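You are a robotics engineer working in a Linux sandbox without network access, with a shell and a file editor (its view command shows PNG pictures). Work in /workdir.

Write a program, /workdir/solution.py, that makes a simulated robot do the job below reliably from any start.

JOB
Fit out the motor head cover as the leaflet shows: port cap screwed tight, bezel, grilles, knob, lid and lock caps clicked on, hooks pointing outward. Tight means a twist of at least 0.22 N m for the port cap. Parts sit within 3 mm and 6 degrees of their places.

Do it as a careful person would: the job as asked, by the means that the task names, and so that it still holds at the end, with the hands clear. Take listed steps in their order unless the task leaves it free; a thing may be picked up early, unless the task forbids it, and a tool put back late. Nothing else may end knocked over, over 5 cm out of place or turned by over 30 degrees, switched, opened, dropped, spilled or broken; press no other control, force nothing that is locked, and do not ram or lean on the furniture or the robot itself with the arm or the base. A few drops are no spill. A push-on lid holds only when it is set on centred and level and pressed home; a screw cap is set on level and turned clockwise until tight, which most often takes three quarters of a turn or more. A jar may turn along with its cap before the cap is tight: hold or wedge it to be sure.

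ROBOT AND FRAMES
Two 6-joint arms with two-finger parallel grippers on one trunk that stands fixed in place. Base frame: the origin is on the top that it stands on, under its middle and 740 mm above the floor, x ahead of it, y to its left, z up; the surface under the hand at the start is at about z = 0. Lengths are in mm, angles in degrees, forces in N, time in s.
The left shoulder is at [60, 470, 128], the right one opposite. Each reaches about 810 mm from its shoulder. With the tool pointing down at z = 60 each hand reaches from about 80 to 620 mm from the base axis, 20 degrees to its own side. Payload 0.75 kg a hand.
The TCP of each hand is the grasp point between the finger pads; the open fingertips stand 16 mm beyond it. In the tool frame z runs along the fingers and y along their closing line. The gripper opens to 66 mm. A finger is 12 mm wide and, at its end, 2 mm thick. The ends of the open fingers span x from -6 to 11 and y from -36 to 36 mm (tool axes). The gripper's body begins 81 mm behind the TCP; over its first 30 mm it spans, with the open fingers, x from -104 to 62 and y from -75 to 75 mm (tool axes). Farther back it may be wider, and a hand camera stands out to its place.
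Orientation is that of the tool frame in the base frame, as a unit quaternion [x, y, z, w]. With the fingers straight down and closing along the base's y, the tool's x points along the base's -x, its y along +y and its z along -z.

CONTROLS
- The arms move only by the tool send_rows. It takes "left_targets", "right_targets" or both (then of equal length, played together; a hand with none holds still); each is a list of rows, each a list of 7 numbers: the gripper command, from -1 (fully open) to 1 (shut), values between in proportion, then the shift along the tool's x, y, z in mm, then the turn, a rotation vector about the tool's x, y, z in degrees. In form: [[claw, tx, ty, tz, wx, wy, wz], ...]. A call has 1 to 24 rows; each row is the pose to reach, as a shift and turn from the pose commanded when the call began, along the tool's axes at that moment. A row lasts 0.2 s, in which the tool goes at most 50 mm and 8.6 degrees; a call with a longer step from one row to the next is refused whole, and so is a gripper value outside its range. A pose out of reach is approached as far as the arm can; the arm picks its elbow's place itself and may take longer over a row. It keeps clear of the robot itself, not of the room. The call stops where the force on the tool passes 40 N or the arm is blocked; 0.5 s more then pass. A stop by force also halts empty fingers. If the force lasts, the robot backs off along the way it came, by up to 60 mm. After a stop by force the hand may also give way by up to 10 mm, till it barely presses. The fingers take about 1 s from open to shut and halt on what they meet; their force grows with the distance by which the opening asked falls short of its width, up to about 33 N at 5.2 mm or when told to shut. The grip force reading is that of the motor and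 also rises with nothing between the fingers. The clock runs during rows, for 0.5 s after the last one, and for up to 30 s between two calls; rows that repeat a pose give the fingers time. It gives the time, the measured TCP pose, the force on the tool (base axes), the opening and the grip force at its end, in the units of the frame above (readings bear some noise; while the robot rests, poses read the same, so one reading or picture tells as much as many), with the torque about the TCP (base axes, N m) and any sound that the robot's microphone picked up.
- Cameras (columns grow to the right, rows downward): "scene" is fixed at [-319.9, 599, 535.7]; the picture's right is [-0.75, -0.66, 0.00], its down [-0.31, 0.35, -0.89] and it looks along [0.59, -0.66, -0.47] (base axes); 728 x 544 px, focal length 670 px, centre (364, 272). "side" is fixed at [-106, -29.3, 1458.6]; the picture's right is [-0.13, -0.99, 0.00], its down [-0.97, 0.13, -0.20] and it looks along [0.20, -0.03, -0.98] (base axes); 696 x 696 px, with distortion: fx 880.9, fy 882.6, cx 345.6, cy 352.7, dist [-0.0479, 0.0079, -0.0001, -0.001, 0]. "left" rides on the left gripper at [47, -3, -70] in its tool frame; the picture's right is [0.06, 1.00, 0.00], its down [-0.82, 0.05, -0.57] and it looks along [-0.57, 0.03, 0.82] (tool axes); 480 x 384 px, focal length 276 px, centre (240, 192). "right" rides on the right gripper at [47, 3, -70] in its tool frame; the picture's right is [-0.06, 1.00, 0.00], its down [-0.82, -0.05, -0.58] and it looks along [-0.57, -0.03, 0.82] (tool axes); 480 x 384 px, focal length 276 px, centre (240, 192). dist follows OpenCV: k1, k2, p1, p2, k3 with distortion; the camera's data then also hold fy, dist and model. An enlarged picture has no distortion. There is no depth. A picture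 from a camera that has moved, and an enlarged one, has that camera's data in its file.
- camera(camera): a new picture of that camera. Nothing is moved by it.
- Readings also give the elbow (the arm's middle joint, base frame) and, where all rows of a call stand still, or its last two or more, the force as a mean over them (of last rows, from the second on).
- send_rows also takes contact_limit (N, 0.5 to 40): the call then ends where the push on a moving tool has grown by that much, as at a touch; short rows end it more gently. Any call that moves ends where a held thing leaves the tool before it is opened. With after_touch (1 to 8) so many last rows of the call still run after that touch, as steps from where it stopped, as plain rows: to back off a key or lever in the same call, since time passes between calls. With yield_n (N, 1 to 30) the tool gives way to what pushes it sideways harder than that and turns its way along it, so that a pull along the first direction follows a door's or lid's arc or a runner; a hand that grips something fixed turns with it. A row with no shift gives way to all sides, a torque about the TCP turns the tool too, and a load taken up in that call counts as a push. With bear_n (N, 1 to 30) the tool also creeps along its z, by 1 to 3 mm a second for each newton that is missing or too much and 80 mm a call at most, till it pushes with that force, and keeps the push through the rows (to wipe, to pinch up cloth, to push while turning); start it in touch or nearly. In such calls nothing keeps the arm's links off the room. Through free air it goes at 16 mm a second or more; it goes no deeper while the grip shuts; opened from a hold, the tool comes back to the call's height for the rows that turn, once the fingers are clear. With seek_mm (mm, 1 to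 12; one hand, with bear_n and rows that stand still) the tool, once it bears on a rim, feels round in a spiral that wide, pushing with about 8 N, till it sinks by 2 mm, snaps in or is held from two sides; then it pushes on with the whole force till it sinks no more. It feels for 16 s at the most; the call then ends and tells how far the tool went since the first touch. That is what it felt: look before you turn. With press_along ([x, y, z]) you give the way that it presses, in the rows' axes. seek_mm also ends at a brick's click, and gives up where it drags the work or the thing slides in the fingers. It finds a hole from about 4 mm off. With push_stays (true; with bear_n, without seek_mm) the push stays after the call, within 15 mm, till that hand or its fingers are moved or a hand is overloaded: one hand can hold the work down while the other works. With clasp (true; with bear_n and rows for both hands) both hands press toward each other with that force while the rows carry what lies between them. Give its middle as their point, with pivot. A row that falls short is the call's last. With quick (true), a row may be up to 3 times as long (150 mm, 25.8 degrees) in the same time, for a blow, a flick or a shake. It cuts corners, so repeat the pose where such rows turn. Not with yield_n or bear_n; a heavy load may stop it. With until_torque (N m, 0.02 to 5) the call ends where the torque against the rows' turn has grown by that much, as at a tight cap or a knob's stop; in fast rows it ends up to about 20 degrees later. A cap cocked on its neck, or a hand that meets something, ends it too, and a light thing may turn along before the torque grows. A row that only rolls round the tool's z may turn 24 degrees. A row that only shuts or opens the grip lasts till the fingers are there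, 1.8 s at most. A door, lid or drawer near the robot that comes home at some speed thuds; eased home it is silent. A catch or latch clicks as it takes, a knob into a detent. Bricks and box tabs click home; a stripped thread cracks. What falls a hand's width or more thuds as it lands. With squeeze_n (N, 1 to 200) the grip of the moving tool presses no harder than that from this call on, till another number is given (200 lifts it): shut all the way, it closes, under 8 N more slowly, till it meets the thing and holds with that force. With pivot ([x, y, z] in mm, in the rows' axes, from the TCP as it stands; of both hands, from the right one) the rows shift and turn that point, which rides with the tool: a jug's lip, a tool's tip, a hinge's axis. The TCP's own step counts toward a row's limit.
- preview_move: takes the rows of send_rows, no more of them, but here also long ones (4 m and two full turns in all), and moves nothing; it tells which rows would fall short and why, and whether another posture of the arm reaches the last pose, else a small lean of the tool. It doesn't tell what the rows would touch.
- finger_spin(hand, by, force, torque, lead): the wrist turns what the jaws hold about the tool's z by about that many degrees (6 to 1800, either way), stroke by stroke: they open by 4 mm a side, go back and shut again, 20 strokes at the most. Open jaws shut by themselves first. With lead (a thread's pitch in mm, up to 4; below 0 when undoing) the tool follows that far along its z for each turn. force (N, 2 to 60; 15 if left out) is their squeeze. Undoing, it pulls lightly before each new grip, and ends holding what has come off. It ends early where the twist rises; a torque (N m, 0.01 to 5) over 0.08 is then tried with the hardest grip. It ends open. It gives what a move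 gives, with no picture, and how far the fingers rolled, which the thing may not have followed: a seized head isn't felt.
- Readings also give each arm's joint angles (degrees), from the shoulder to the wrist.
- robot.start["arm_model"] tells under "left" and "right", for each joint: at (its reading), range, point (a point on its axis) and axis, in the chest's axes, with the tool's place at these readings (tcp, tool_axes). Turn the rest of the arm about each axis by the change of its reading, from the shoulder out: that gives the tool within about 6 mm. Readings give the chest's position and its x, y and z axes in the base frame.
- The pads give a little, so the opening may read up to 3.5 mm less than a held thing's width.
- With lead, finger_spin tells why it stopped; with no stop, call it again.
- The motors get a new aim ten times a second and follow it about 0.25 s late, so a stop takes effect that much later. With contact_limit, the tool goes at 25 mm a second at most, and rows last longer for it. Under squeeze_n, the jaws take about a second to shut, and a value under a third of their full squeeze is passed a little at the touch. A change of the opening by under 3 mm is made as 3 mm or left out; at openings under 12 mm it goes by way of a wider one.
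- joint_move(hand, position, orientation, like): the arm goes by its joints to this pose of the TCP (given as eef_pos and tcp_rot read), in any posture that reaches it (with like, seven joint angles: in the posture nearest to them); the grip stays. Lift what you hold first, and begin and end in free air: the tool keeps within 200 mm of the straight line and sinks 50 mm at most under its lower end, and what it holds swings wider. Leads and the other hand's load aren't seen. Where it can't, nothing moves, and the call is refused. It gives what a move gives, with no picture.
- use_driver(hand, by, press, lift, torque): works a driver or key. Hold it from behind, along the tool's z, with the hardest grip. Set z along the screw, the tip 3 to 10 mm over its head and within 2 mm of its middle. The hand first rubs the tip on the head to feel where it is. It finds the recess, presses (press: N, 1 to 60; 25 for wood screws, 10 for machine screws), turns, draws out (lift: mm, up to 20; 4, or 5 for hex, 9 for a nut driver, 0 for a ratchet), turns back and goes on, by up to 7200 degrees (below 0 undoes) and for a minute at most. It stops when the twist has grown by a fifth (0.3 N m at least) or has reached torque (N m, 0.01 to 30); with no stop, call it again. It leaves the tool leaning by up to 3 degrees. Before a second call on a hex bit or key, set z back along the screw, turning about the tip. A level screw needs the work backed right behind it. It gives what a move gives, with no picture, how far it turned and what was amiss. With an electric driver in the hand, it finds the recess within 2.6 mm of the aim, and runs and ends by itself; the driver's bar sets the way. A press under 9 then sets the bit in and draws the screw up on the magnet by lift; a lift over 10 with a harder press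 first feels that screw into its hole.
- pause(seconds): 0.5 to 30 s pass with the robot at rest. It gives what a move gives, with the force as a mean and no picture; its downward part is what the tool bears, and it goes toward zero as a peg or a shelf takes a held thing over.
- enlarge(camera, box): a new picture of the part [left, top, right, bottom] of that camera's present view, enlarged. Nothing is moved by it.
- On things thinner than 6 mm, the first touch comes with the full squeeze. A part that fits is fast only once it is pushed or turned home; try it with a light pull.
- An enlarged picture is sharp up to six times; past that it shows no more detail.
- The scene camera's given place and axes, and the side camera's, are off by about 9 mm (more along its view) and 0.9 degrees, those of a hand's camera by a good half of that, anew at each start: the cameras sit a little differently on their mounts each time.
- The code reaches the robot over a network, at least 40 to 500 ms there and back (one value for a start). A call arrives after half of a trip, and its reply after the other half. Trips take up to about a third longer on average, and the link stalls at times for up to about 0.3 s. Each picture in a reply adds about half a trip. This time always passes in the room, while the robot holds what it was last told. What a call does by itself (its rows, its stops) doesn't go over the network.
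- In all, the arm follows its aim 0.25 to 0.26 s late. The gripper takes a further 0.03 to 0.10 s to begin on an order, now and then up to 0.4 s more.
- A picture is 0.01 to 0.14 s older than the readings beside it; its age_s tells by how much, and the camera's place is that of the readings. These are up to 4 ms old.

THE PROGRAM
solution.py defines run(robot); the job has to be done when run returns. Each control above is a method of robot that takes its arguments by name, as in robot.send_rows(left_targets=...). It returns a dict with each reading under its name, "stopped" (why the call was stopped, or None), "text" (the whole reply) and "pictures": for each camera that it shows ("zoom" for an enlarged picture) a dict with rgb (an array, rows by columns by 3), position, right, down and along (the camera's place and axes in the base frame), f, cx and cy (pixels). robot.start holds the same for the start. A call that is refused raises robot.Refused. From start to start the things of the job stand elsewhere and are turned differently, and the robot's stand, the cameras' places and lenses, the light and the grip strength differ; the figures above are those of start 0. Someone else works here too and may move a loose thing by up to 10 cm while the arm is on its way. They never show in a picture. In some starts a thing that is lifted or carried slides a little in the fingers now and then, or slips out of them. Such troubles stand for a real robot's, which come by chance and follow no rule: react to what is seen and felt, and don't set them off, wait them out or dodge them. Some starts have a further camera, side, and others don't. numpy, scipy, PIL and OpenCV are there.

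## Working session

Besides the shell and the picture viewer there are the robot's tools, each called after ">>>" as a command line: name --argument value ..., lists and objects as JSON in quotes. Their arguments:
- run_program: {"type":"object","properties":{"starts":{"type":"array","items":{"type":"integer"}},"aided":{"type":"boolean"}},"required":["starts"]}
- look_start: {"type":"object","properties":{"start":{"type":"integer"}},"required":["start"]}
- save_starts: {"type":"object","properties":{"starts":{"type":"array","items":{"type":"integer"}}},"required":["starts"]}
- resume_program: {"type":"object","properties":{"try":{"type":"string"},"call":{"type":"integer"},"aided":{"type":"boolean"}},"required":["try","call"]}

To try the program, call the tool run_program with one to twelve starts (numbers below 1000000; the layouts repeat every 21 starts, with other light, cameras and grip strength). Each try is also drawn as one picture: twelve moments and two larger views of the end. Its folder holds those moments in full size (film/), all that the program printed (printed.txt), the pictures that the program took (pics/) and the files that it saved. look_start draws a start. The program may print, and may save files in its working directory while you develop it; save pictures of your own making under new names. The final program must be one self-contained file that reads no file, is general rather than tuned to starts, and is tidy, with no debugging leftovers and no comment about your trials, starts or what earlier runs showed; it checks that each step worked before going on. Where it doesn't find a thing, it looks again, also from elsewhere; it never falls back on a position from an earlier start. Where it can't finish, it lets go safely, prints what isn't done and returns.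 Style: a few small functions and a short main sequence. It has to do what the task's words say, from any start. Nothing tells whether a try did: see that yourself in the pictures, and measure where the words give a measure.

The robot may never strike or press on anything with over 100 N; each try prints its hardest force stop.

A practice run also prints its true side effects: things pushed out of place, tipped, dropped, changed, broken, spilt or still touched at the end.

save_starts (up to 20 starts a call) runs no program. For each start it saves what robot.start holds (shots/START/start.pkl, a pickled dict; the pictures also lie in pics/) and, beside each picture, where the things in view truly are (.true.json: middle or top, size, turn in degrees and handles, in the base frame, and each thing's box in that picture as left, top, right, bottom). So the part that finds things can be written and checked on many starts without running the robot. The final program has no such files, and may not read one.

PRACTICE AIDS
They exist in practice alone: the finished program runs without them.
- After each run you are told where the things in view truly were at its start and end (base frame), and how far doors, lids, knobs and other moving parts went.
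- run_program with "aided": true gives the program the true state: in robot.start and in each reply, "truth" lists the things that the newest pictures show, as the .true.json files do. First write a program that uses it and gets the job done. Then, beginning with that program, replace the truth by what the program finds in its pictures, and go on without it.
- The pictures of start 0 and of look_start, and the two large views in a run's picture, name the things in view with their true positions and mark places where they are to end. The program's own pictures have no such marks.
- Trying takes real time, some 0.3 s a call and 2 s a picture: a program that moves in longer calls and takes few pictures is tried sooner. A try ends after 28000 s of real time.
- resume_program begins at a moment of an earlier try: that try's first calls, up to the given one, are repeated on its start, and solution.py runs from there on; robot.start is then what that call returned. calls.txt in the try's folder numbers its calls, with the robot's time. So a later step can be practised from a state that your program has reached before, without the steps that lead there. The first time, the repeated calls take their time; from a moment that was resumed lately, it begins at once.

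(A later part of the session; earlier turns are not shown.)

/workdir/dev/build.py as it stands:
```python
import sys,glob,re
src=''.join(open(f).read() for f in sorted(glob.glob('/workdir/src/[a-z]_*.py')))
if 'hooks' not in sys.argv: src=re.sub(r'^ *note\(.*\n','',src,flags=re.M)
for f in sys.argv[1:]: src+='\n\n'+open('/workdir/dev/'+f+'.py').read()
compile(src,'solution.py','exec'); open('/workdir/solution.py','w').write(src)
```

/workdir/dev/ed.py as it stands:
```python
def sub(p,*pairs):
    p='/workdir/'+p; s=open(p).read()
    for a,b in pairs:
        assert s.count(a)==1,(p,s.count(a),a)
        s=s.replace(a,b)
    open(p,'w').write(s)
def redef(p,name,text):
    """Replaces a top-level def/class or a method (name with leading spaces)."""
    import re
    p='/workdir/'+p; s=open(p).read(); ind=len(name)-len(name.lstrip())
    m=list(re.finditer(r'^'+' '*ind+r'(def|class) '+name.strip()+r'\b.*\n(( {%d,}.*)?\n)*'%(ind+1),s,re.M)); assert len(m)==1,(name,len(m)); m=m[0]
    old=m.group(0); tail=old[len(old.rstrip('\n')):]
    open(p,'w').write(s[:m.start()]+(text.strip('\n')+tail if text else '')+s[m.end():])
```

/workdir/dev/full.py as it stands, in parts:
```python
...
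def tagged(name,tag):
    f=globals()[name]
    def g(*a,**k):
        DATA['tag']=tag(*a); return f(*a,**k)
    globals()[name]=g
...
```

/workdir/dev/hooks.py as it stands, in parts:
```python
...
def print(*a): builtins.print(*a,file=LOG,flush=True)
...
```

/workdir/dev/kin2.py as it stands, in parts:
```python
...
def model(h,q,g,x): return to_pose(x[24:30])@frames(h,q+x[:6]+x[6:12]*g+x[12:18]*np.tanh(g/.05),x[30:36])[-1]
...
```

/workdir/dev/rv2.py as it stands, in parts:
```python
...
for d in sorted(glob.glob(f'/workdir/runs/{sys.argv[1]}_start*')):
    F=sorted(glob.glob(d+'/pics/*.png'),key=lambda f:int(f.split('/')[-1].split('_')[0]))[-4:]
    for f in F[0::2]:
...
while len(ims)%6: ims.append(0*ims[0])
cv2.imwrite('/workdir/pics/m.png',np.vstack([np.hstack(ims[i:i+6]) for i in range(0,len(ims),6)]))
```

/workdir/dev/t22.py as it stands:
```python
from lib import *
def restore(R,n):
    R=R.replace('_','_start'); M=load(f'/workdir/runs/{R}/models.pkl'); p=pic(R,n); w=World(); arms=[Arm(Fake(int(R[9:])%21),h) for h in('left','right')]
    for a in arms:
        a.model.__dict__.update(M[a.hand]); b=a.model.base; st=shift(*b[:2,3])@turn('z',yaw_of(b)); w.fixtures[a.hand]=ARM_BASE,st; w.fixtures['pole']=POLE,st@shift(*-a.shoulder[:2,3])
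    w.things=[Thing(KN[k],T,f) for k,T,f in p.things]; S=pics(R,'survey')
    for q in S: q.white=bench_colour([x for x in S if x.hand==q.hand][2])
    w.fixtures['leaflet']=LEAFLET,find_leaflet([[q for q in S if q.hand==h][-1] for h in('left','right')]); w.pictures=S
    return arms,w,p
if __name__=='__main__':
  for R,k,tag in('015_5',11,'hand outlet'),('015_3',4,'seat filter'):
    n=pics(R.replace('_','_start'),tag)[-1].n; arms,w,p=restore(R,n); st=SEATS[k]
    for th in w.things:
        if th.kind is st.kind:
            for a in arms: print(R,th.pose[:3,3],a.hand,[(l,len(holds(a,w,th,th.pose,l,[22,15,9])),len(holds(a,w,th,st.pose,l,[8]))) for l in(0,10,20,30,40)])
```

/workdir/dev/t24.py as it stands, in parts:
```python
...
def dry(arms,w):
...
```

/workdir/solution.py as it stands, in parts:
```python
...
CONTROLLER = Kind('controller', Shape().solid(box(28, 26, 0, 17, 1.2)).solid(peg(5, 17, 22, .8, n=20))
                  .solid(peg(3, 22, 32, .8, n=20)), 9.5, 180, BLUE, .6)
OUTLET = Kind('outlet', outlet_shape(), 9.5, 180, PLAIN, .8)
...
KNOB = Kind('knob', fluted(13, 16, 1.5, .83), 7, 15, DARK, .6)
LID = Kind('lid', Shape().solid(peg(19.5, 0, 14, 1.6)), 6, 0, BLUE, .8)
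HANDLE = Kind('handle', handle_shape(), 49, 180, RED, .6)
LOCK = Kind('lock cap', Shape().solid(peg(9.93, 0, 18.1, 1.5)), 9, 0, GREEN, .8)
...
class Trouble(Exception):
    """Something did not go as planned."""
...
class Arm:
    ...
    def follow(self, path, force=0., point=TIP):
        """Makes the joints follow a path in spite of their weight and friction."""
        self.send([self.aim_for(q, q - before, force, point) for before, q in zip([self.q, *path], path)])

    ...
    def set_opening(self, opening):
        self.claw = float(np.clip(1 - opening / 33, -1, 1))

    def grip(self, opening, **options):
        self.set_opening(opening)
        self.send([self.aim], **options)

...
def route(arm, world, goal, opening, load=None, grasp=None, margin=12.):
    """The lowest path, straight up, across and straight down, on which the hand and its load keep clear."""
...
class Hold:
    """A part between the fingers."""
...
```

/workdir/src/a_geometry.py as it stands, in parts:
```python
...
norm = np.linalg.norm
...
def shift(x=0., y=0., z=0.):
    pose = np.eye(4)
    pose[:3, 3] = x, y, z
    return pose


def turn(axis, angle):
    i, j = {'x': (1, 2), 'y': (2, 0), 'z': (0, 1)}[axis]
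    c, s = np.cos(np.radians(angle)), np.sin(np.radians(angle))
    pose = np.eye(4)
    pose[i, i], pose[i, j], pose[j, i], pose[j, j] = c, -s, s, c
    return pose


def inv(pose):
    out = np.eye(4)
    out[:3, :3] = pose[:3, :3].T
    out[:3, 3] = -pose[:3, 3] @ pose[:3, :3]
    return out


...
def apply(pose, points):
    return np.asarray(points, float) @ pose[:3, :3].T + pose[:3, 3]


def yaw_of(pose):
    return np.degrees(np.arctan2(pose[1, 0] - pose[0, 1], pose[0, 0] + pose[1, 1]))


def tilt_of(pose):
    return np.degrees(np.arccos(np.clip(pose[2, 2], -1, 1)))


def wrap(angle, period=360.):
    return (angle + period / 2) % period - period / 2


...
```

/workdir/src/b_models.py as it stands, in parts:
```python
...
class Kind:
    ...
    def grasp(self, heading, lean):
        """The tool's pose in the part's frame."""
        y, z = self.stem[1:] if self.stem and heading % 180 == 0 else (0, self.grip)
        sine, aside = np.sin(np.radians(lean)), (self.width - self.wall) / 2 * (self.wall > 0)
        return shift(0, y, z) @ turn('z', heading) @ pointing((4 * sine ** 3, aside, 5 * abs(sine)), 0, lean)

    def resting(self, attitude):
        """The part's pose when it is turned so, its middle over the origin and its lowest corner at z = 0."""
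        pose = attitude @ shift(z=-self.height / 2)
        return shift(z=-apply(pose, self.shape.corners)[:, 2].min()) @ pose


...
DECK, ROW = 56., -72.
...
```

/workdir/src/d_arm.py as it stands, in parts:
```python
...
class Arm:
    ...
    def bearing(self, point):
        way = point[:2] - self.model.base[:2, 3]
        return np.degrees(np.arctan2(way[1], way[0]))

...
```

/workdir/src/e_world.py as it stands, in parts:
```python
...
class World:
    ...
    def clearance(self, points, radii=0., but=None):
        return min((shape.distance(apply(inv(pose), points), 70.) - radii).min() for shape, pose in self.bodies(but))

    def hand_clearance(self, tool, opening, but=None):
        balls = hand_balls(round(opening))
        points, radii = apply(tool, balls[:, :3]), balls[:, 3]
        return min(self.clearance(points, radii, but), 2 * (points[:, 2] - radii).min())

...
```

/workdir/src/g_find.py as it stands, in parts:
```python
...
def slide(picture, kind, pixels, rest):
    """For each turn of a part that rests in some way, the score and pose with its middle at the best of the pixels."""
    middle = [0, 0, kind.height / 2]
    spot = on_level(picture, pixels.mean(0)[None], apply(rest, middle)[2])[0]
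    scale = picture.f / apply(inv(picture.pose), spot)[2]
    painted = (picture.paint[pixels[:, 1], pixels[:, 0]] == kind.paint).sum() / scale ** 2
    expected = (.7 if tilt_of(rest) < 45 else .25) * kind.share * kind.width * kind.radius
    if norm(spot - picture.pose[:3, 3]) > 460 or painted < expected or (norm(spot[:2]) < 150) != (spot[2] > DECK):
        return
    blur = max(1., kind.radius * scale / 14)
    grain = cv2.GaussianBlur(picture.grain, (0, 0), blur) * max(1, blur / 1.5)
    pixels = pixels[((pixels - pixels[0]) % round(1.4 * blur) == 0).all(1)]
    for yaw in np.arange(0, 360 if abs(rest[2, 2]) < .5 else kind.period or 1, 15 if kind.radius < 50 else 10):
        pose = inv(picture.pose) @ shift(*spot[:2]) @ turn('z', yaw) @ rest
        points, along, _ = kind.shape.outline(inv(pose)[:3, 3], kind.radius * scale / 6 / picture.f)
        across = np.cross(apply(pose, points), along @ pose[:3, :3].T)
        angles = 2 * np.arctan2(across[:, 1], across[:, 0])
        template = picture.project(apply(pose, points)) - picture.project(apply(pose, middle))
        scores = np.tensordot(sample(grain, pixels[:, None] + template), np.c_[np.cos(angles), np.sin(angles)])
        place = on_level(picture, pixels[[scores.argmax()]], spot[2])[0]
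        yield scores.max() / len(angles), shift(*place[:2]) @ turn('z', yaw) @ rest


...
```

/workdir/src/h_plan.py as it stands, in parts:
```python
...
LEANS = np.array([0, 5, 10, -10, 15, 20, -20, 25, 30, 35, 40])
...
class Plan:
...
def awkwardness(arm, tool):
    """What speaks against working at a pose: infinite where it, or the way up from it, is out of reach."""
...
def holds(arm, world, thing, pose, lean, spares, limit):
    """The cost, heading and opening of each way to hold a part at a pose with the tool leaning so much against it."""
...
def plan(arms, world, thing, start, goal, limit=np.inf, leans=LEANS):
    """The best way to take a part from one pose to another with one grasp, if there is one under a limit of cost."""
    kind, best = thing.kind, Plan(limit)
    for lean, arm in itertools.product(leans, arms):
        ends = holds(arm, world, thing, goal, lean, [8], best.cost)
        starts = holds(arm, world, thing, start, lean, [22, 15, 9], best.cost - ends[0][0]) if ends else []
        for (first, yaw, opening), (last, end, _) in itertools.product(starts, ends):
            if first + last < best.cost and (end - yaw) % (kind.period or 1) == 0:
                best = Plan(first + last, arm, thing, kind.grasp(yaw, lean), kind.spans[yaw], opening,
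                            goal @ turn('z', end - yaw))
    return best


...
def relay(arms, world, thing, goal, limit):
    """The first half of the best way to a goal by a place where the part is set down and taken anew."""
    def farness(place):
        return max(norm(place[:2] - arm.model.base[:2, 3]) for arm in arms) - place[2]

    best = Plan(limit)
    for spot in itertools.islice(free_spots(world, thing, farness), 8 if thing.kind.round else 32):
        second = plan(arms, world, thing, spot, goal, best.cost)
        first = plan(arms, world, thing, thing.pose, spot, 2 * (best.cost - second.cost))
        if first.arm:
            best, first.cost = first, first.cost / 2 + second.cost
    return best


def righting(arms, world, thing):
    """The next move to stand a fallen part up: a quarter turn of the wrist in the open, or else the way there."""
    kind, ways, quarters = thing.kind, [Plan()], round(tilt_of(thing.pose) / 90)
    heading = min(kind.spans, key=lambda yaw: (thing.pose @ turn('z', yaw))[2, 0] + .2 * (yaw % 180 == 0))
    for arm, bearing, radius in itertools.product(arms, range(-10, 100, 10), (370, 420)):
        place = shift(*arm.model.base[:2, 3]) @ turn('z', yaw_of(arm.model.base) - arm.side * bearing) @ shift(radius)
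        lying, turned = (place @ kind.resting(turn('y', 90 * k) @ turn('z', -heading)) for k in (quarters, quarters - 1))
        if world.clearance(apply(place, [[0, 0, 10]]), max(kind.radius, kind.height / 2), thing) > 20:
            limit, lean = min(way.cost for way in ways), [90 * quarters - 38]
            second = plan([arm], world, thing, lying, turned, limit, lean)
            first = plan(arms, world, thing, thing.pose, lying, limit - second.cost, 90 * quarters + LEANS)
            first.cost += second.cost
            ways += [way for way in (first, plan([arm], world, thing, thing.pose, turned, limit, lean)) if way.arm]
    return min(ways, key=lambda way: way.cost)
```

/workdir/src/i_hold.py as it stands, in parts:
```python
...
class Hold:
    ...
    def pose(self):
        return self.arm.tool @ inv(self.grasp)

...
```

```bash
cd /workdir && cat dev/lib.py dev/t24.py dev/sm.py dev/blk.py dev/show.py dev/ed.py; df -h . | tail -1; du -sh runs
```

```text
from util import *
note=lambda *a:0
exec(source())
np.set_printoptions(precision=2,suppress=True,linewidth=200)
def overlay(pic,items,k=1,text=''):
    im=cv2.resize(np.clip(255*(pic.rgb/255)**.75,0,255).astype(np.uint8),None,fx=k,fy=k,interpolation=cv2.INTER_CUBIC)
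    for j,(shape,pose,bl) in enumerate(items):
        pts,_,_=shape.outline(inv(pose)[:3,3],2/k/pic.f); sp=apply(pose,pts)
        for u in (pic.project(sp[in_view(pic,sp,bl)])+.5)*k: im[int(u[1]),int(u[0])]=[(0,255,255),(255,0,255),(255,255,0),(0,255,0)][j%4]
    cv2.putText(im,text,(3,14),0,.5,(255,0,0),2)
    return im
class Fake:
    def __init__(s,n): s.start=load(f'/workdir/shots/{n}/start.pkl')
    def camera(s,camera): return dict(pictures={camera:s.pic})
def truth(n):
    T={}
    for c in('side','scene','left','right'):
        for t in json.load(open(f'/workdir/shots/{n}/pics/000_{c}.true.json'))['things']: T[t['name'],tuple(t['centre'])]=t
    return list(T.values())
def pic(run,n):
    d=load(n if isinstance(n,str) else f'/workdir/runs/{run}/p{n:04d}.pkl'); D=dict(d['data']); D['rgb']=cv2.imdecode(D['rgb'],1); p=Picture(D); p.raw=D['rgb']
    p.__dict__.update({k:v for k,v in d.items() if k!='data'}); p.fingers=(fingers(p.opening),inv(p.mount),1.); p.n=int(n[-8:-4]) if isinstance(n,str) else n; p.run=run; p.pose=shift(z=1.*(run<'015'))@p.pose; return p
def pics(run,tag=None):
    return [pic(run,f) for f in sorted(glob.glob(f'/workdir/runs/{run}/p0*.pkl')+glob.glob(f'/workdir/runs/{run}/p1*.pkl')) if tag is None or load(f)['tag']==tag]
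NAMES={'red rocker switch':RED_SWITCH,'green rocker switch':GREEN_SWITCH,'pilot lens':LENS,'speed controller':CONTROLLER,'tool outlet':OUTLET,'port seal':SEAL,'cover handle':HANDLE,'exhaust filter':FILTER,'cord hook':HOOK,'switch bezel':BEZEL,'speed knob':KNOB,'outlet lid':LID,'port cap':CAP,'exhaust grille':GRILLE}
STARTS11=(0,3,6,7,10,12,13,14,16,18)
def baseframe(l,r):
    d=l[:2,3]-r[:2,3]; return shift(*(l[:2,3]+r[:2,3])/2)@turn('z',np.degrees(np.arctan2(d[1],d[0]))-90)@shift(-60)
def truthpose(t):
    T=shift(*t['centre'][:2],0)@turn('z',t['yaw']+90); return T@shift(0,9.5,0) if 'hook' in t['name'] else T
def scene(R):
    P=pics(R); M=load(f'/workdir/runs/{R}/models.pkl'); w=World()
    for h in('left','right'):
        p=[p for p in P if p.hand==h][2]; lum=p.rgb.mean(2); white=np.median(p.rgb[(lum>=np.percentile(lum,50))&(lum<=np.percentile(lum,85))],0)
        for p in P:
            if p.hand==h: p.white=white
        b=M[h]['base']; st=shift(*b[:2,3])@turn('z',yaw_of(b)); w.fixtures[h]=ARM_BASE,st; w.fixtures['pole']=POLE,st@shift(-60,470 if h=='right' else -470)
    return P,M,w,baseframe(M['left']['base'],M['right']['base'])
KN={k.name:k for k in PARTS}
def setup(s,R=None):
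    R=R or f'011_start{s}'; P,M,w,B=scene(R); w.fixtures['leaflet']=LEAFLET,find_leaflet([p for p in P if p.tag=='leaf'])
    w.things=[Thing(KN[n],T) for n,T in load(f'/workdir/runs/{R}/found.pkl')]; arms=[Arm(Fake(s),h) for h in('left','right')]
    for a in arms: a.model.__dict__.update(M[a.hand])
    return arms,w
from t22 import *
# planner dry run on the true layouts with nominal arms
def layout(s):
    T=truth(s); return T
def dry(arms,w):
    out=[]
    for st in SEATS:
        goal=shift(z=st.inside)@st.pose; o=st.kind.name[:3]+':'
        if not w.loose(st.kind): w.things.append(Thing(st.kind,st.pose,True)); continue
        for rep in range(2):
            ths=w.loose(st.kind); way=min([Plan(),*(plan(arms,w,t,t.pose,goal) for t in ths)],key=lambda x:x.cost)
            rel=[relay(arms,w,t,goal,min(way.cost-20,150)) for t in ths if way.cost>40 and not rep]; f=min([way,*(r for r in rel if r.arm)],key=lambda x:x.cost)
            if not f.arm: o+='NONE'; ths[0].fitted=True; ths[0].pose=st.pose; break
            o+='%s%.0f/%.0f'%(f.arm.hand[0].upper(),180-tilt_of(f.grasp),f.cost); f.thing.pose=f.goal
            if f is way: f.thing.fitted=True; f.thing.pose=st.pose; break
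            o+='>'
        if f.cost>22 or '>' in o or 'loc' in o: out.append(o)
    return out
if __name__=='__main__':
  for a in sys.argv[1:]:
    t0=time.time()
    if '_' in a:
        n=int(sorted(f for f in glob.glob(f'/workdir/runs/{a.replace("_","_start")}/p0[01]*.pkl') if load(f)['tag']!='survey')[0][-8:-4]); arms,w,p=restore(a,n)
    else: arms,w=setup(int(a))
    print(a,*dry(arms,w),'%.0fs'%(time.time()-t0),flush=True)
import sys,re,glob,collections
# per step: lean / number of lowerings / max stir radius / press force at click / T = pressed on top
for f in sorted(glob.glob(f'/workdir/runs/{sys.argv[1]}*/log.txt'.replace('_','_start'))):
    out=[]; s=open(f).read()
    for b in s.split('\n== ')[1:]:
        name=b[:3]; n=b.count('poise'); r=max([float(x) for x in re.findall(r'stir ([\d.]+)',b)]+[0]); F=re.findall(r'press (\d+)',b)
        out.append(name+('>' if 'RELAY' in b else ':'+(f'{n}x' if n!=1 else '')+(f'{r:.0f}' if r else '')+(f'/{F[-1] if F else 0}N' if 'snap' in b else ''))+'T'*b.count('touch')+'!'*b.count('TROUBLE'))
    print(f.split('/')[3][9:],*out,*re.findall(r'real \d+ cpu \d+',s))
    print('    ',dict(collections.Counter(x[:70] for x in re.findall(r'(?:TROUBLE|CRASH) (.*)',s))),dict(collections.Counter(x for x in re.findall(r"'heard': '([^']*)'",s) if x!='snap')) or '')
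import sys,re
# blk.py 015_0 name[:k] [maxlines] [regex]
R=sys.argv[1].replace('_','_start'); name,_,k=sys.argv[2].partition(':')
B=[b for b in open(f'/workdir/runs/{R}/log.txt').read().split('\n== ')[1:] if b.startswith(name)]
L=[re.sub(r'\s+',' ',l)[:170] for l in B[int(k or 0)].split('\n')]
if len(sys.argv)>4: L=[l for l in L if re.search(sys.argv[4],l)]
print('\n'.join(L[:int(sys.argv[3]) if len(sys.argv)>3 else 40]))
from lib import *
# show.py run:n,n,n ...   (overlay of the things as believed before the look with -o)
ims=[]; O='-o' in sys.argv
for a in sys.argv[1:]:
    if a=='-o': continue
    R,ns=a.split(':'); R=R.replace('_','_start')
    for n in ns.split(','):
        p=pic(R,int(n)); ims.append(overlay(p,[(KN[k].shape,inv(p.pose)@T,[p.fingers]) for k,T,_ in p.things if O and (inv(p.pose)@T)[2,3]>40],1,f'{R} {n}'))
sheet(ims,min(4,len(ims)),size=(400,320))
def sub(p,*pairs):
    p='/workdir/'+p; s=open(p).read()
    for a,b in pairs:
        assert s.count(a)==1,(p,s.count(a),a)
        s=s.replace(a,b)
    open(p,'w').write(s)
def redef(p,name,text):
    """Replaces a top-level def/class or a method (name with leading spaces)."""
    import re
    p='/workdir/'+p; s=open(p).read(); ind=len(name)-len(name.lstrip())
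    m=list(re.finditer(r'^'+' '*ind+r'(def|class) '+name.strip()+r'\b.*\n(( {%d,}.*)?\n)*'%(ind+1),s,re.M)); assert len(m)==1,(name,len(m)); m=m[0]
    old=m.group(0); tail=old[len(old.rstrip('\n')):]
    open(p,'w').write(s[:m.start()]+(text.strip('\n')+tail if text else '')+s[m.end():])
/dev/vda        252G  6.2G   75G   8% /
4.5G	runs
```

```bash
cd /workdir && cat > dev/sh2.py <<'E'
import sys,glob,cv2,numpy as np
# sh2.py 024_60:from:to ...  pictures of a clean run between two call numbers
ims=[]
for a in sys.argv[1:]:
    R,*r=a.split(':'); d='/workdir/runs/'+R.replace('_','_start')
    N=[int(l.split()[0]) for l in open(d+'/calls.txt') if l.split() and l.split()[-1] in('camera','enlarge')]
    F=sorted(glob.glob(d+'/pics/*.png'),key=lambda f:int(f.split('/')[-1].split('_')[0]))[-len(N):]
    for n,f in zip(N,F):
        if int(r[0])<=n<=int(r[1]):
            im=cv2.resize(cv2.imread(f),(320,256),interpolation=cv2.INTER_AREA); cv2.putText(im,f'{R} {n}',(4,18),0,.6,(0,255,255),2); ims.append(im)
while len(ims)%5: ims.append(0*ims[0])
cv2.imwrite('/workdir/pics/m.png',np.vstack([np.hstack(ims[i:i+5]) for i in range(0,len(ims),5)]))
E
python3 dev/sh2.py 024_60:84:96 024_60:138:152 024_56:592:594 024_56:614:621; sed -n '92,100p' runs/024_start60/calls.txt
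```

```text
92 144.2 s send_rows
93 144.4 s camera
94 148.2 s send_rows
95 170.3 s send_rows
96 170.5 s camera
97 172.3 s send_rows
98 173.2 s joint_move
99 181.1 s send_rows
100 181.2 s camera
```

View /workdir/pics/m.png

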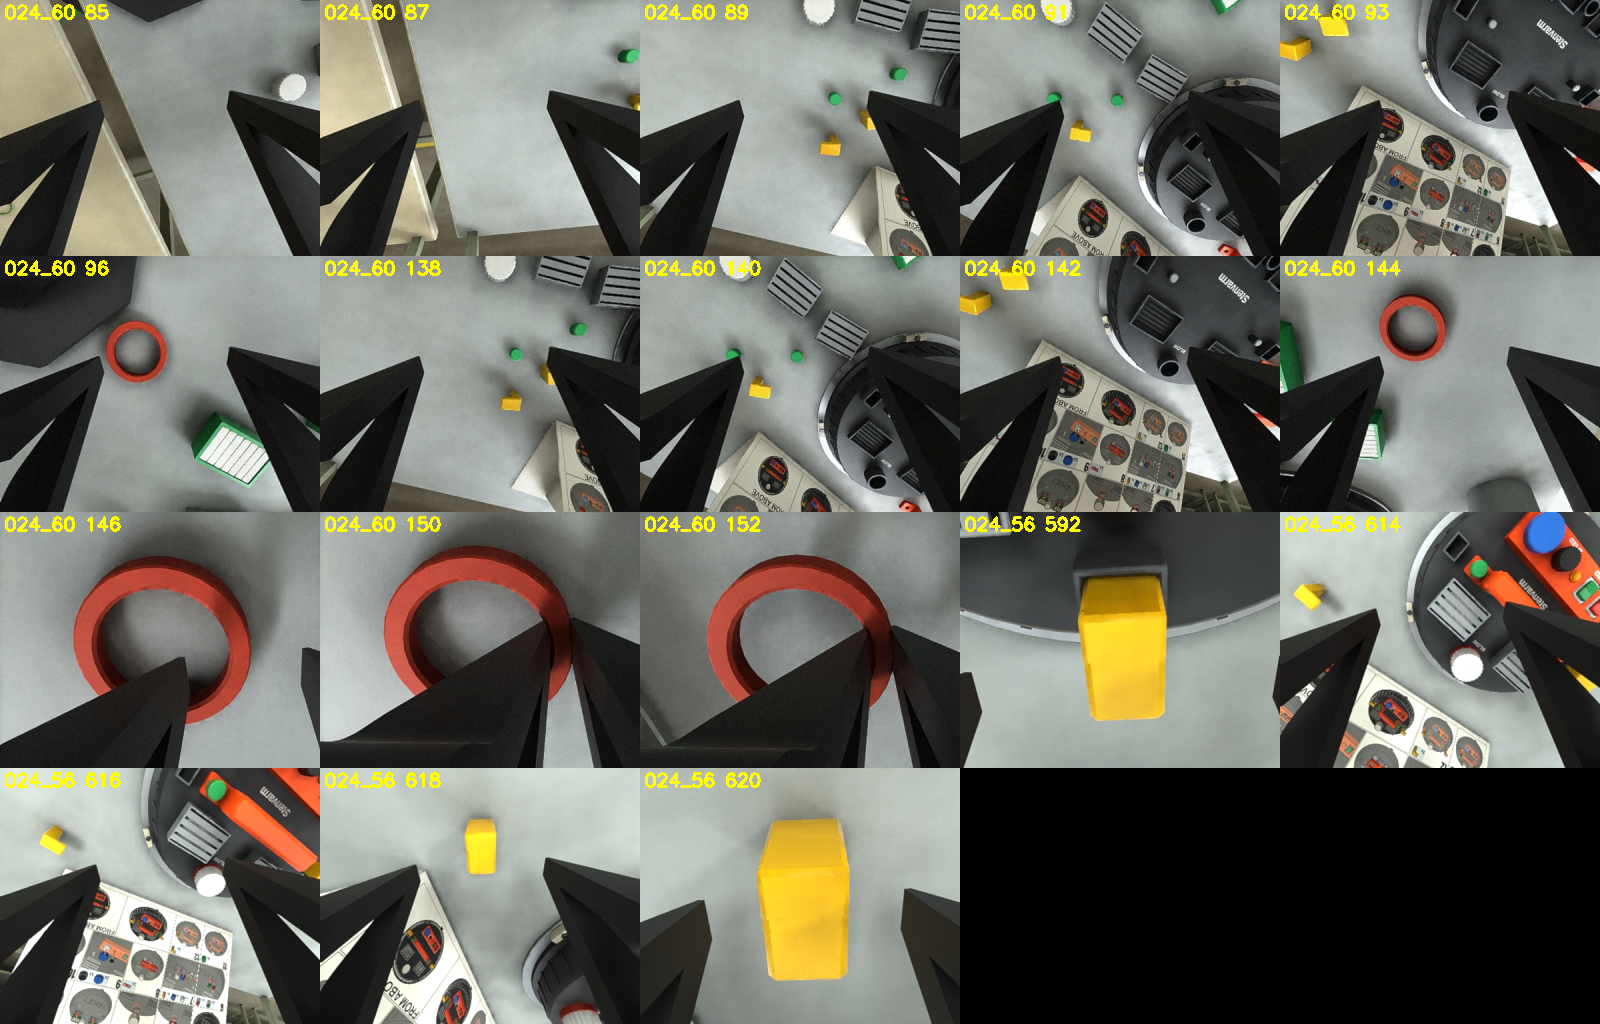

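```bash
cd /workdir/dev && export PYTHONPATH=.:$PYTHONPATH && cp -r ../src ../src_024wip && python3 - <<'E'
from ed import *
redef('src/h_plan.py','free_spots','''
def free_spots(world, thing, key, rest):
    """Poses with room for a part that rests in some way, on the bench or the deck, in the order of a key of the place."""
    kind, corners, taken = thing.kind, apply(rest, thing.kind.shape.corners), []
    low, high, upright = corners.min(0), corners.max(0), tilt_of(rest) < 45
    footprint = np.mgrid[low[0]:high[0]:9j, low[1]:high[1]:15j, 8:9].reshape(3, -1).T
    places = [np.array([x, y, DECK * (np.hypot(x, y) < 155)]) for x in range(-300, 200, 15) for y in range(-420, 421, 15)
              if abs(np.hypot(x, y) - 155) > 25 + kind.radius]
    for place in sorted(places, key=key):
        if all(norm(place - other) > 35 for other in taken):
            poses = [shift(*place) @ turn('z', yaw) @ rest for yaw in range(0, 1 if kind.round and upright else 360, 45)]
            poses = [pose for pose in poses if world.clearance(apply(pose, footprint), but=thing) > (7 if place[2] else 12)]
            taken += [place] * bool(poses)
            yield from poses
''')
E
timeout 500 python3 t24.py 023_42 023_45 023_48 023_49 023_51 023_53 2>&1 | cut -c1-250
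```

```text
023_42 gri:R10/28 red:R10/32 out:L20/33 lid:L25/29 loc:R10/8 loc:R10/10 6s
Traceback (most recent call last):
  File "/workdir/dev/t24.py", line 25, in <module>
    print(a,*dry(arms,w),'%.0fs'%(time.time()-t0),flush=True)
             ~~~^^^^^^^^
  File "/workdir/dev/t24.py", line 12, in dry
    rel=[relay(arms,w,t,goal,min(way.cost-20,150)) for t in ths if way.cost>40 and not rep]; f=min([way,*(r for r in rel if r.arm)],key=lambda x:x.cost)
         ~~~~~^^^^^^^^^^^^^^^^^^^^^^^^^^^^^^^^^^^^
  File "<string>", line 1310, in relay
TypeError: free_spots() missing 1 required positional argument: 'rest'
```

```bash
cd /workdir/dev && export PYTHONPATH=.:$PYTHONPATH && python3 - <<'E'
from ed import *
sub('src/h_plan.py',('def free_spots(world, thing, key, rest):','def free_spots(world, thing, key, rest=np.eye(4)):'),
 ('8 if thing.kind.round else 32','8 if thing.kind.round else 64'))
redef('src/h_plan.py','righting','''
def righting(arms, world, thing):
    """The next move to stand a fallen part up: a quarter turn of the wrist, or else to a place with room for that."""
    kind, best, quarters = thing.kind, Plan(120), round(tilt_of(thing.pose) / 90)
    heading = min(kind.spans, key=lambda yaw: (thing.pose @ turn('z', yaw))[2, 0] + .2 * (yaw % 180 == 0))
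    lean = 90 * quarters - 38
    for turned in (1, 0):
        rest = kind.resting(turn('y', 90 * (quarters - turned)) @ turn('z', -heading))
        spots = free_spots(world, thing, lambda place: norm(place - thing.middle) + 9 * place[2], rest)
        if best.arm or turned and not any(holds(arm, world, thing, thing.pose, lean, [15, 9], 60) for arm in arms):
            continue
        for spot in itertools.islice(spots, 600):
            if turned:
                way = plan(arms, world, thing, thing.pose, spot, best.cost, [lean])
            else:
                ways = [way for arm in arms for way in holds(arm, world, thing, spot, lean, [22], 40)]
                way = plan(arms, world, thing, thing.pose, spot, best.cost if ways else 0, 90 * quarters + LEANS)
            best = way if way.arm else best
    return best
''')
sub('src/g_find.py',("""    for yaw in np.arange(0, 360 if abs(rest[2, 2]) < .5 else kind.period or 1, 15 if kind.radius < 50 else 10):
""","""    period = 360 if abs(rest[2, 2]) < .5 else kind.period or 1
    for yaw in wrap(np.arange(0, period, 15 if kind.radius < 50 else 10), period):
"""))
sub('dev/t24.py',("def dry(arms,w):\n","def dry(arms,w):\n    for t in w.things:\n        if t.kind.period==180 and abs(yaw_of(t.pose))>90: t.pose=t.pose@turn('z',180)\n"),("if f.cost>22 or '>' in o or 'loc' in o","if abs(yaw_of(inv(st.pose)@f.goal))>90 and not st.kind.round: o+='F'\n        if f.cost>22 or '>' in o or 'F' in o"))
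E
L="023_42 023_45 023_48 023_49 023_50 023_51 023_53 023_54 023_57 023_59"
timeout 280 python3 t24.py $L 2>&1 | cut -c1-250 > /tmp/a.txt &
sleep 5; python3 - <<'E'
from ed import *
sub('src/h_plan.py',("(end - yaw) % (kind.period or 1) == 0:","(kind.round or end == yaw):"))
E
timeout 280 python3 t24.py $L 2>&1 | cut -c1-250 > /tmp/b.txt; wait; cat /tmp/a.txt; echo; cat /tmp/b.txt
```

```text
023_42 gri:R10/28F red:R10/32 out:L20/33F lid:L25/29 6s
023_45 sea:R10/17>L10/15 por:R0/9>L10/8 fil:L25/38 gri:R0/7>L0/5 out:L0/5F han:L0/8F loc:R0/11>L10/11 hoo:R0/7>L0/4 36s
023_48 sea:R10/23 loc:R0/10>L10/9 hoo:R20/24 18s
023_49 out:L20/25F han:L15/23 loc:R0/10>L10/9 hoo:R20/26 18s
023_50 sea:R10/25 bez:L5/23 loc:R0/10>L10/10 18s
023_51 gri:R0/10F con:R20/23 out:L0/8>R0/4 lid:R25/25 han:L25/19>R0/4 16s
023_53 fil:R20/30>R0/4 out:L25/33 lid:L25/32 han:L20/26 24s
023_54 loc:R0/14>L15/14 hoo:R25/30 21s
023_57 sea:R20/31 out:L20/25 han:L20/24 loc:R0/10>L10/10 hoo:R20/25 17s
023_59 sea:R0/16>L10/15 por:R0/10>L10/10 gri:R0/6>L0/5 loc:R0/11>L10/10 hoo:R0/7>L0/5 38s

023_42 gri:R0/30 red:R10/32 out:L0/3>R0/3 lid:L25/29 11s
023_45 sea:R10/17>L10/15 por:R0/9>L10/8 fil:L25/38 gri:R0/7>L0/5 loc:R0/11>L10/11 hoo:R0/7>L0/4 35s
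023_48 sea:R10/23 loc:R0/10>L10/9 hoo:R20/24 18s
023_49 out:L10/6>R0/3 han:L15/23 loc:R0/10>L10/9 hoo:R20/26 21s
023_50 sea:R10/25 bez:L5/23 loc:R0/10>L10/10 18s
023_51 con:R20/23 out:L0/8>R0/4 lid:R25/25 han:L25/19>R0/4 16s
023_53 fil:R20/30>R0/4 out:L25/33 lid:L25/32 han:L20/26 24s
023_54 loc:R0/14>L15/14 hoo:R25/30 21s
023_57 sea:R20/31 out:L20/25 han:L20/24 loc:R0/10>L10/10 hoo:R20/25 16s
023_59 sea:R0/16>L10/15 por:R0/10>L10/10 gri:R0/6>L0/5 loc:R0/11>L10/10 hoo:R0/7>L0/5 37s
```

```bash
cd /workdir/dev && export PYTHONPATH=.:$PYTHONPATH; timeout 560 python3 t26.py plan 2>&1 | cut -c1-260
```

```text
[134.11 285.04  -1.78]
bezel | ('y', 90) | NONE | 21s
seal | ('x', 90) | r 38>52 c65 (-255,330) t0 q5 29 | 4s
red switch | ('x', 180) | r 10>10 c7 (-90,-240) t180 q5 54 | r 10>10 c3 (45,-375) t180 q5 56 | r 0>0 c1 (45,-375) t180 q5 46 | r 0>0 c1 (45,-375) t180 q5 46 | r 0>0 c1 (45,-375) t180 q5 46 | 114s
filter | ('x', 180) | r 10>10 c12 (75,-360) t180 q5 57 | r 0>0 c1 (75,-360) t180 q5 46 | r 0>0 c1 (75,-360) t180 q5 46 | r 0>0 c1 (75,-360) t180 q5 46 | r 0>0 c1 (75,-360) t180 q5 46 | 131s
filter | ('x', 90) | r 38>52 c68 (-270,360) t0 q5 18 | 13s
lock cap | ('x', 90) | r 10>10 c18 (-210,-129) t90 q5 32 | r 38>52 c64 (-240,330) t0 q5 34 | 55s
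lock cap | ('x', 90) | r 20>20 c27 (20,-330) t90 q5 65 | r 38>52 c88 (-240,315) t0 q5 32 | 64s
green switch | ('y', 90) | l 38>52 c108 (-240,-150) t0 q5 17 | 15s
hook | ('x', 90) | r 38>52 c68 (-240,360) t0 q5 19 | 13s
hook | ('y', 90) | r 0>0 c28 (24,-375) t90 q5 44 | r 38>52 c84 (-240,270) t0 q5 45 | 26s
lens | ('y', 90) | l 0>0 c10 (-240,372) t90 q5 46 | l 38>52 c77 (90,-75) t0 q5 26 | 44s
```

```bash
cd /workdir/dev && export PYTHONPATH=.:$PYTHONPATH && python3 - <<'E'
from ed import *
redef('src/h_plan.py','free_spots','''
def free_spots(world, thing, key, rests=None):
    """Poses with room for a part on the bench or the deck, at places well apart, in the order of a key of the place.

    The part stands upright, unless rests gives other poses for a place.
    """
    kind, taken = thing.kind, []
    upright = [turn('z', yaw) for yaw in range(0, 1 if kind.round else 360, 45)]
    low, high = kind.shape.corners.min(0), kind.shape.corners.max(0)
    block = np.mgrid[low[0]:high[0]:4j, low[1]:high[1]:11j, low[2]:high[2]:3j].reshape(3, -1).T
    places = [np.array([x, y, DECK * (np.hypot(x, y) < 155)]) for x in range(-300, 200, 15) for y in range(-420, 421, 15)
              if abs(np.hypot(x, y) - 155) > 25 + kind.radius]
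    for place in sorted(places, key=key):
        if all(norm(place - other) > 35 for other in taken):
            poses = [shift(*place) @ rest for rest in (rests(place) if rests else upright)
                     if world.clearance(apply(rest, block) * [1, 1, 0] + place + [0, 0, 8], 7 if place[2] else 12, thing) > 0]
            taken += [place] * bool(poses)
            yield from poses
''')
redef('src/h_plan.py','righting','''
def turning_spots(arm, world, thing, heading, quarters, lean):
    """Poses of a part, tipped away from an arm by quarter turns, at which the arm can hold it with a heading and lean."""
    def rests(place):
        return [turn('z', arm.bearing(place)) @ thing.kind.resting(turn('y', 90 * quarters) @ turn('z', -heading))]

    def farness(place):
        return abs(norm(place[:2] - arm.model.base[:2, 3]) - 380) + norm(place - thing.middle) / 10

    for spot in itertools.islice(free_spots(world, thing, farness, rests), 60):
        tool = spot @ thing.kind.grasp(heading, lean)
        if awkwardness(arm, tool) < 60 and world.hand_clearance(tool, thing.kind.spans[heading] + 15, thing) > 4:
            yield spot


def righting(arms, world, thing):
    """The next move to stand a fallen part up: a quarter turn of the wrist, or else to a place with room for that."""
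    quarters, ways = round(tilt_of(thing.pose) / 90), [Plan()]
    lean = 90 * quarters - 38
    for arm in arms:
        for _, heading, _ in holds(arm, world, thing, thing.pose, lean, [15, 9], 50)[:1]:
            spots = itertools.islice(turning_spots(arm, world, thing, heading, quarters - 1, lean), 3)
            ways += [plan([arm], world, thing, thing.pose, spot, leans=[lean]) for spot in spots]
    for arm in arms * (not any(way.arm for way in ways)):
        heading = min(thing.kind.spans, key=lambda yaw: (thing.pose @ turn('z', yaw))[2, 0] + .2 * (yaw % 180 == 0))
        spots = itertools.islice(turning_spots(arm, world, thing, heading, quarters, lean), 3)
        ways += [plan(arms, world, thing, thing.pose, spot, leans=90 * quarters + LEANS) for spot in spots]
    return min(ways, key=lambda way: way.cost)
''')
E
timeout 560 python3 t26.py plan 2>&1 | cut -c1-260
```

```text
[134.11 285.04  -1.78]
bezel | ('y', 90) | NONE | 0s
seal | ('x', 90) | r 38>52 c69 (-285,0) t0 q5 76 | 0s
red switch | ('x', 180) | l 38>52 c89 (-167,208) t90 q5 -27 | l 0>0 c1 (-182,253) t90 q5 52 | l 38>52 c80 (-105,210) t0 q5 -25 | 1s
filter | ('x', 180) | r 38>52 c122 (111,-199) t90 q5 -28 | r 0>0 c21 (185,-418) t90 q5 57 | r 38>52 c103 (120,-180) t0 q5 -28 | 1s
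filter | ('x', 90) | r 38>52 c86 (-300,0) t0 q5 -29 | 0s
lock cap | ('x', 90) | r 10>10 c18 (-34,-8) t90 q5 51 | r 38>52 c70 (-285,0) t0 q5 94 | 2s
lock cap | ('x', 90) | r 20>20 c27 (155,-360) t90 q5 78 | r 38>52 c65 (150,-195) t0 q5 108 | 2s
green switch | ('y', 90) | l 38>52 c128 (-165,195) t0 q5 -25 | 0s
hook | ('x', 90) | r 38>52 c85 (165,-360) t0 q5 -24 | 0s
hook | ('y', 90) | r 0>0 c28 (159,-346) t90 q5 53 | r 38>52 c101 (180,-255) t0 q5 -26 | 1s
lens | ('y', 90) | NONE | 1s
lid | ('x', 180) | l 38>54 c86 (-107,216) t90 q5 32 | l 0>0 c1 (-181,246) t90 q5 54 | l 38>52 c65 (-300,195) t0 q5 89 | 2s
controller | ('x', 180) | l 38>52 c84 (-167,210) t90 q5 -26 | l 0>0 c1 (-98,343) t90 q5 49 | l 38>52 c83 (-165,195) t0 q5 -25 | 1s
grille | ('x', 180) | r 38>52 c104 (109,-200) t90 q5 -24 | r 0>0 c1 (183,-418) t90 q5 59 | r 38>52 c83 (135,-180) t0 q5 -27 | 1s
grille | ('x', 180) | r 38>52 c81 (168,-345) t90 q5 -23 | r 38>52 c81 (135,-180) t0 q5 -27 | 0s
knob | ('x', 180) | l 38>54 c86 (-166,202) t90 q5 33 | l 0>0 c1 (-181,247) t90 q5 52 | l 38>52 c65 (-300,195) t0 q5 98 | 2s
port cap | ('x', 180) | r 38>54 c79 (139,-418) t90 q5 28 | r 38>52 c64 (150,-420) t0 q5 108 | 0s
outlet | ('x', 90) | l 38>52 c80 (-165,195) t0 q5 -25 | 0s
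handle | ('y', 90) | l 38>52 c106 (135,420) t0 q5 -24 | 0s
```

```bash
cd /workdir/dev && export PYTHONPATH=.:$PYTHONPATH && python3 - <<'E'
from ed import *
sub('src/h_plan.py',("world.hand_clearance(tool, thing.kind.spans[heading] + 15, thing) > 4","world.hand_clearance(shift(z=3) @ tool, 66, thing) > 6"),
("""        for _, heading, _ in holds(arm, world, thing, thing.pose, lean, [15, 9], 50)[:1]:
            spots = itertools.islice(turning_spots(arm, world, thing, heading, quarters - 1, lean), 3)
            ways += [plan([arm], world, thing, thing.pose, spot, leans=[lean]) for spot in spots]
    for arm in arms * (not any(way.arm for way in ways)):
        heading = min(thing.kind.spans,""","""        for cost, heading, opening in holds(arm, world, thing, thing.pose, lean, [15, 9], 50)[:1]:
            spots = itertools.islice(turning_spots(arm, world, thing, heading, quarters - 1, lean), 1)
            ways += [Plan(cost, arm, thing, kind.grasp(heading, lean), kind.spans[heading], opening, spot) for spot in spots]
    for arm in arms * (len(ways) == 1):
        heading = min(kind.spans,"""),
("    quarters, ways = round(tilt_of(thing.pose) / 90), [Plan()]\n","    kind, quarters, ways = thing.kind, round(tilt_of(thing.pose) / 90), [Plan()]\n"))
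E
cat > drops.py <<'E'
RS=np.random.default_rng(int(time.time()*1e3)%2**31); DATA.update(rate=.55,armed=False)
_carry=Hold.carry
def carry(self,pose):
    if DATA['armed']:
        DATA['armed']=False; arm=self.arm
        path=route(arm,self.world,pose@self.grasp,arm.opening,self.thing,self.grasp); k=int(RS.integers(1,len(path)-1))
        arm.follow(path[:k]); arm.set_opening(arm.opening+6); arm.follow(path[k:k+2]); arm.grip(0)
        print('DROP',self.thing.kind.name,k,len(path),self.pose[:3,3]); DATA['dropped']=True
        raise Trouble('dropped')
    _carry(self,pose)
Hold.carry=carry
class Skip(Exception): pass
_fit_part=fit_part
def fit_part(arms,world,seat):
    try: return _fit_part(arms,world,seat)
    except Trouble as t:
        if 'can be' in str(t): print('TROUBLE',t); raise Skip
        raise
_persist=persist
def persist(arms,world,step,*a):
    if step is not fit_part: return _persist(arms,world,step,*a)
    if DATA.get(id(a[0])): return
    DATA[id(a[0])]=1; DATA['armed']=RS.random()<DATA['rate']; DATA['dropped']=False
    need={KNOB:CONTROLLER,LID:OUTLET,LOCK:HANDLE}.get(a[0].kind)
    if need and not any(t.kind is need and t.fitted for t in world.things): return
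    try: _persist(arms,world,step,*a); print('RESULT ok',a[0].kind.name,DATA['dropped'])
    except (Trouble,Skip): print('RESULT fail',a[0].kind.name,DATA['dropped'])
tagged('look_at',lambda *a:'fallen'); 
_lr=look_round
def look_round(*a):
    if DATA['tag']=='fallen': DATA['tag']='search'
    return _lr(*a)
E
timeout 300 python3 t26.py plan 2>&1 | cut -c1-200 | sed -n '3,4p;11,13p'; cd .. && python3 dev/build.py hooks full drops
```

```text
seal | ('x', 90) | r 38>52 c21 (-285,0) t0 q5 -32 | 0s
red switch | ('x', 180) | l 38>52 c27 (-167,208) t90 q5 -27 | l 0>0 c1 (-182,253) t90 q5 52 | l 38>52 c18 (-165,195) t0 q5 -25 | 1s
hook | ('y', 90) | r 0>0 c28 (69,-416) t90 q5 46 | r 38>52 c28 (-285,0) t0 q5 -30 | 1s
lens | ('y', 90) | l 0>0 c10 (-182,251) t90 q5 51 | l 38>52 c36 (-165,195) t0 q5 -25 | 2s
lid | ('x', 180) | l 38>52 c26 (-166,201) t90 q5 -24 | l 0>0 c1 (-93,321) t90 q5 51 | l 38>52 c22 (-165,195) t0 q5 -26 | 1s
```

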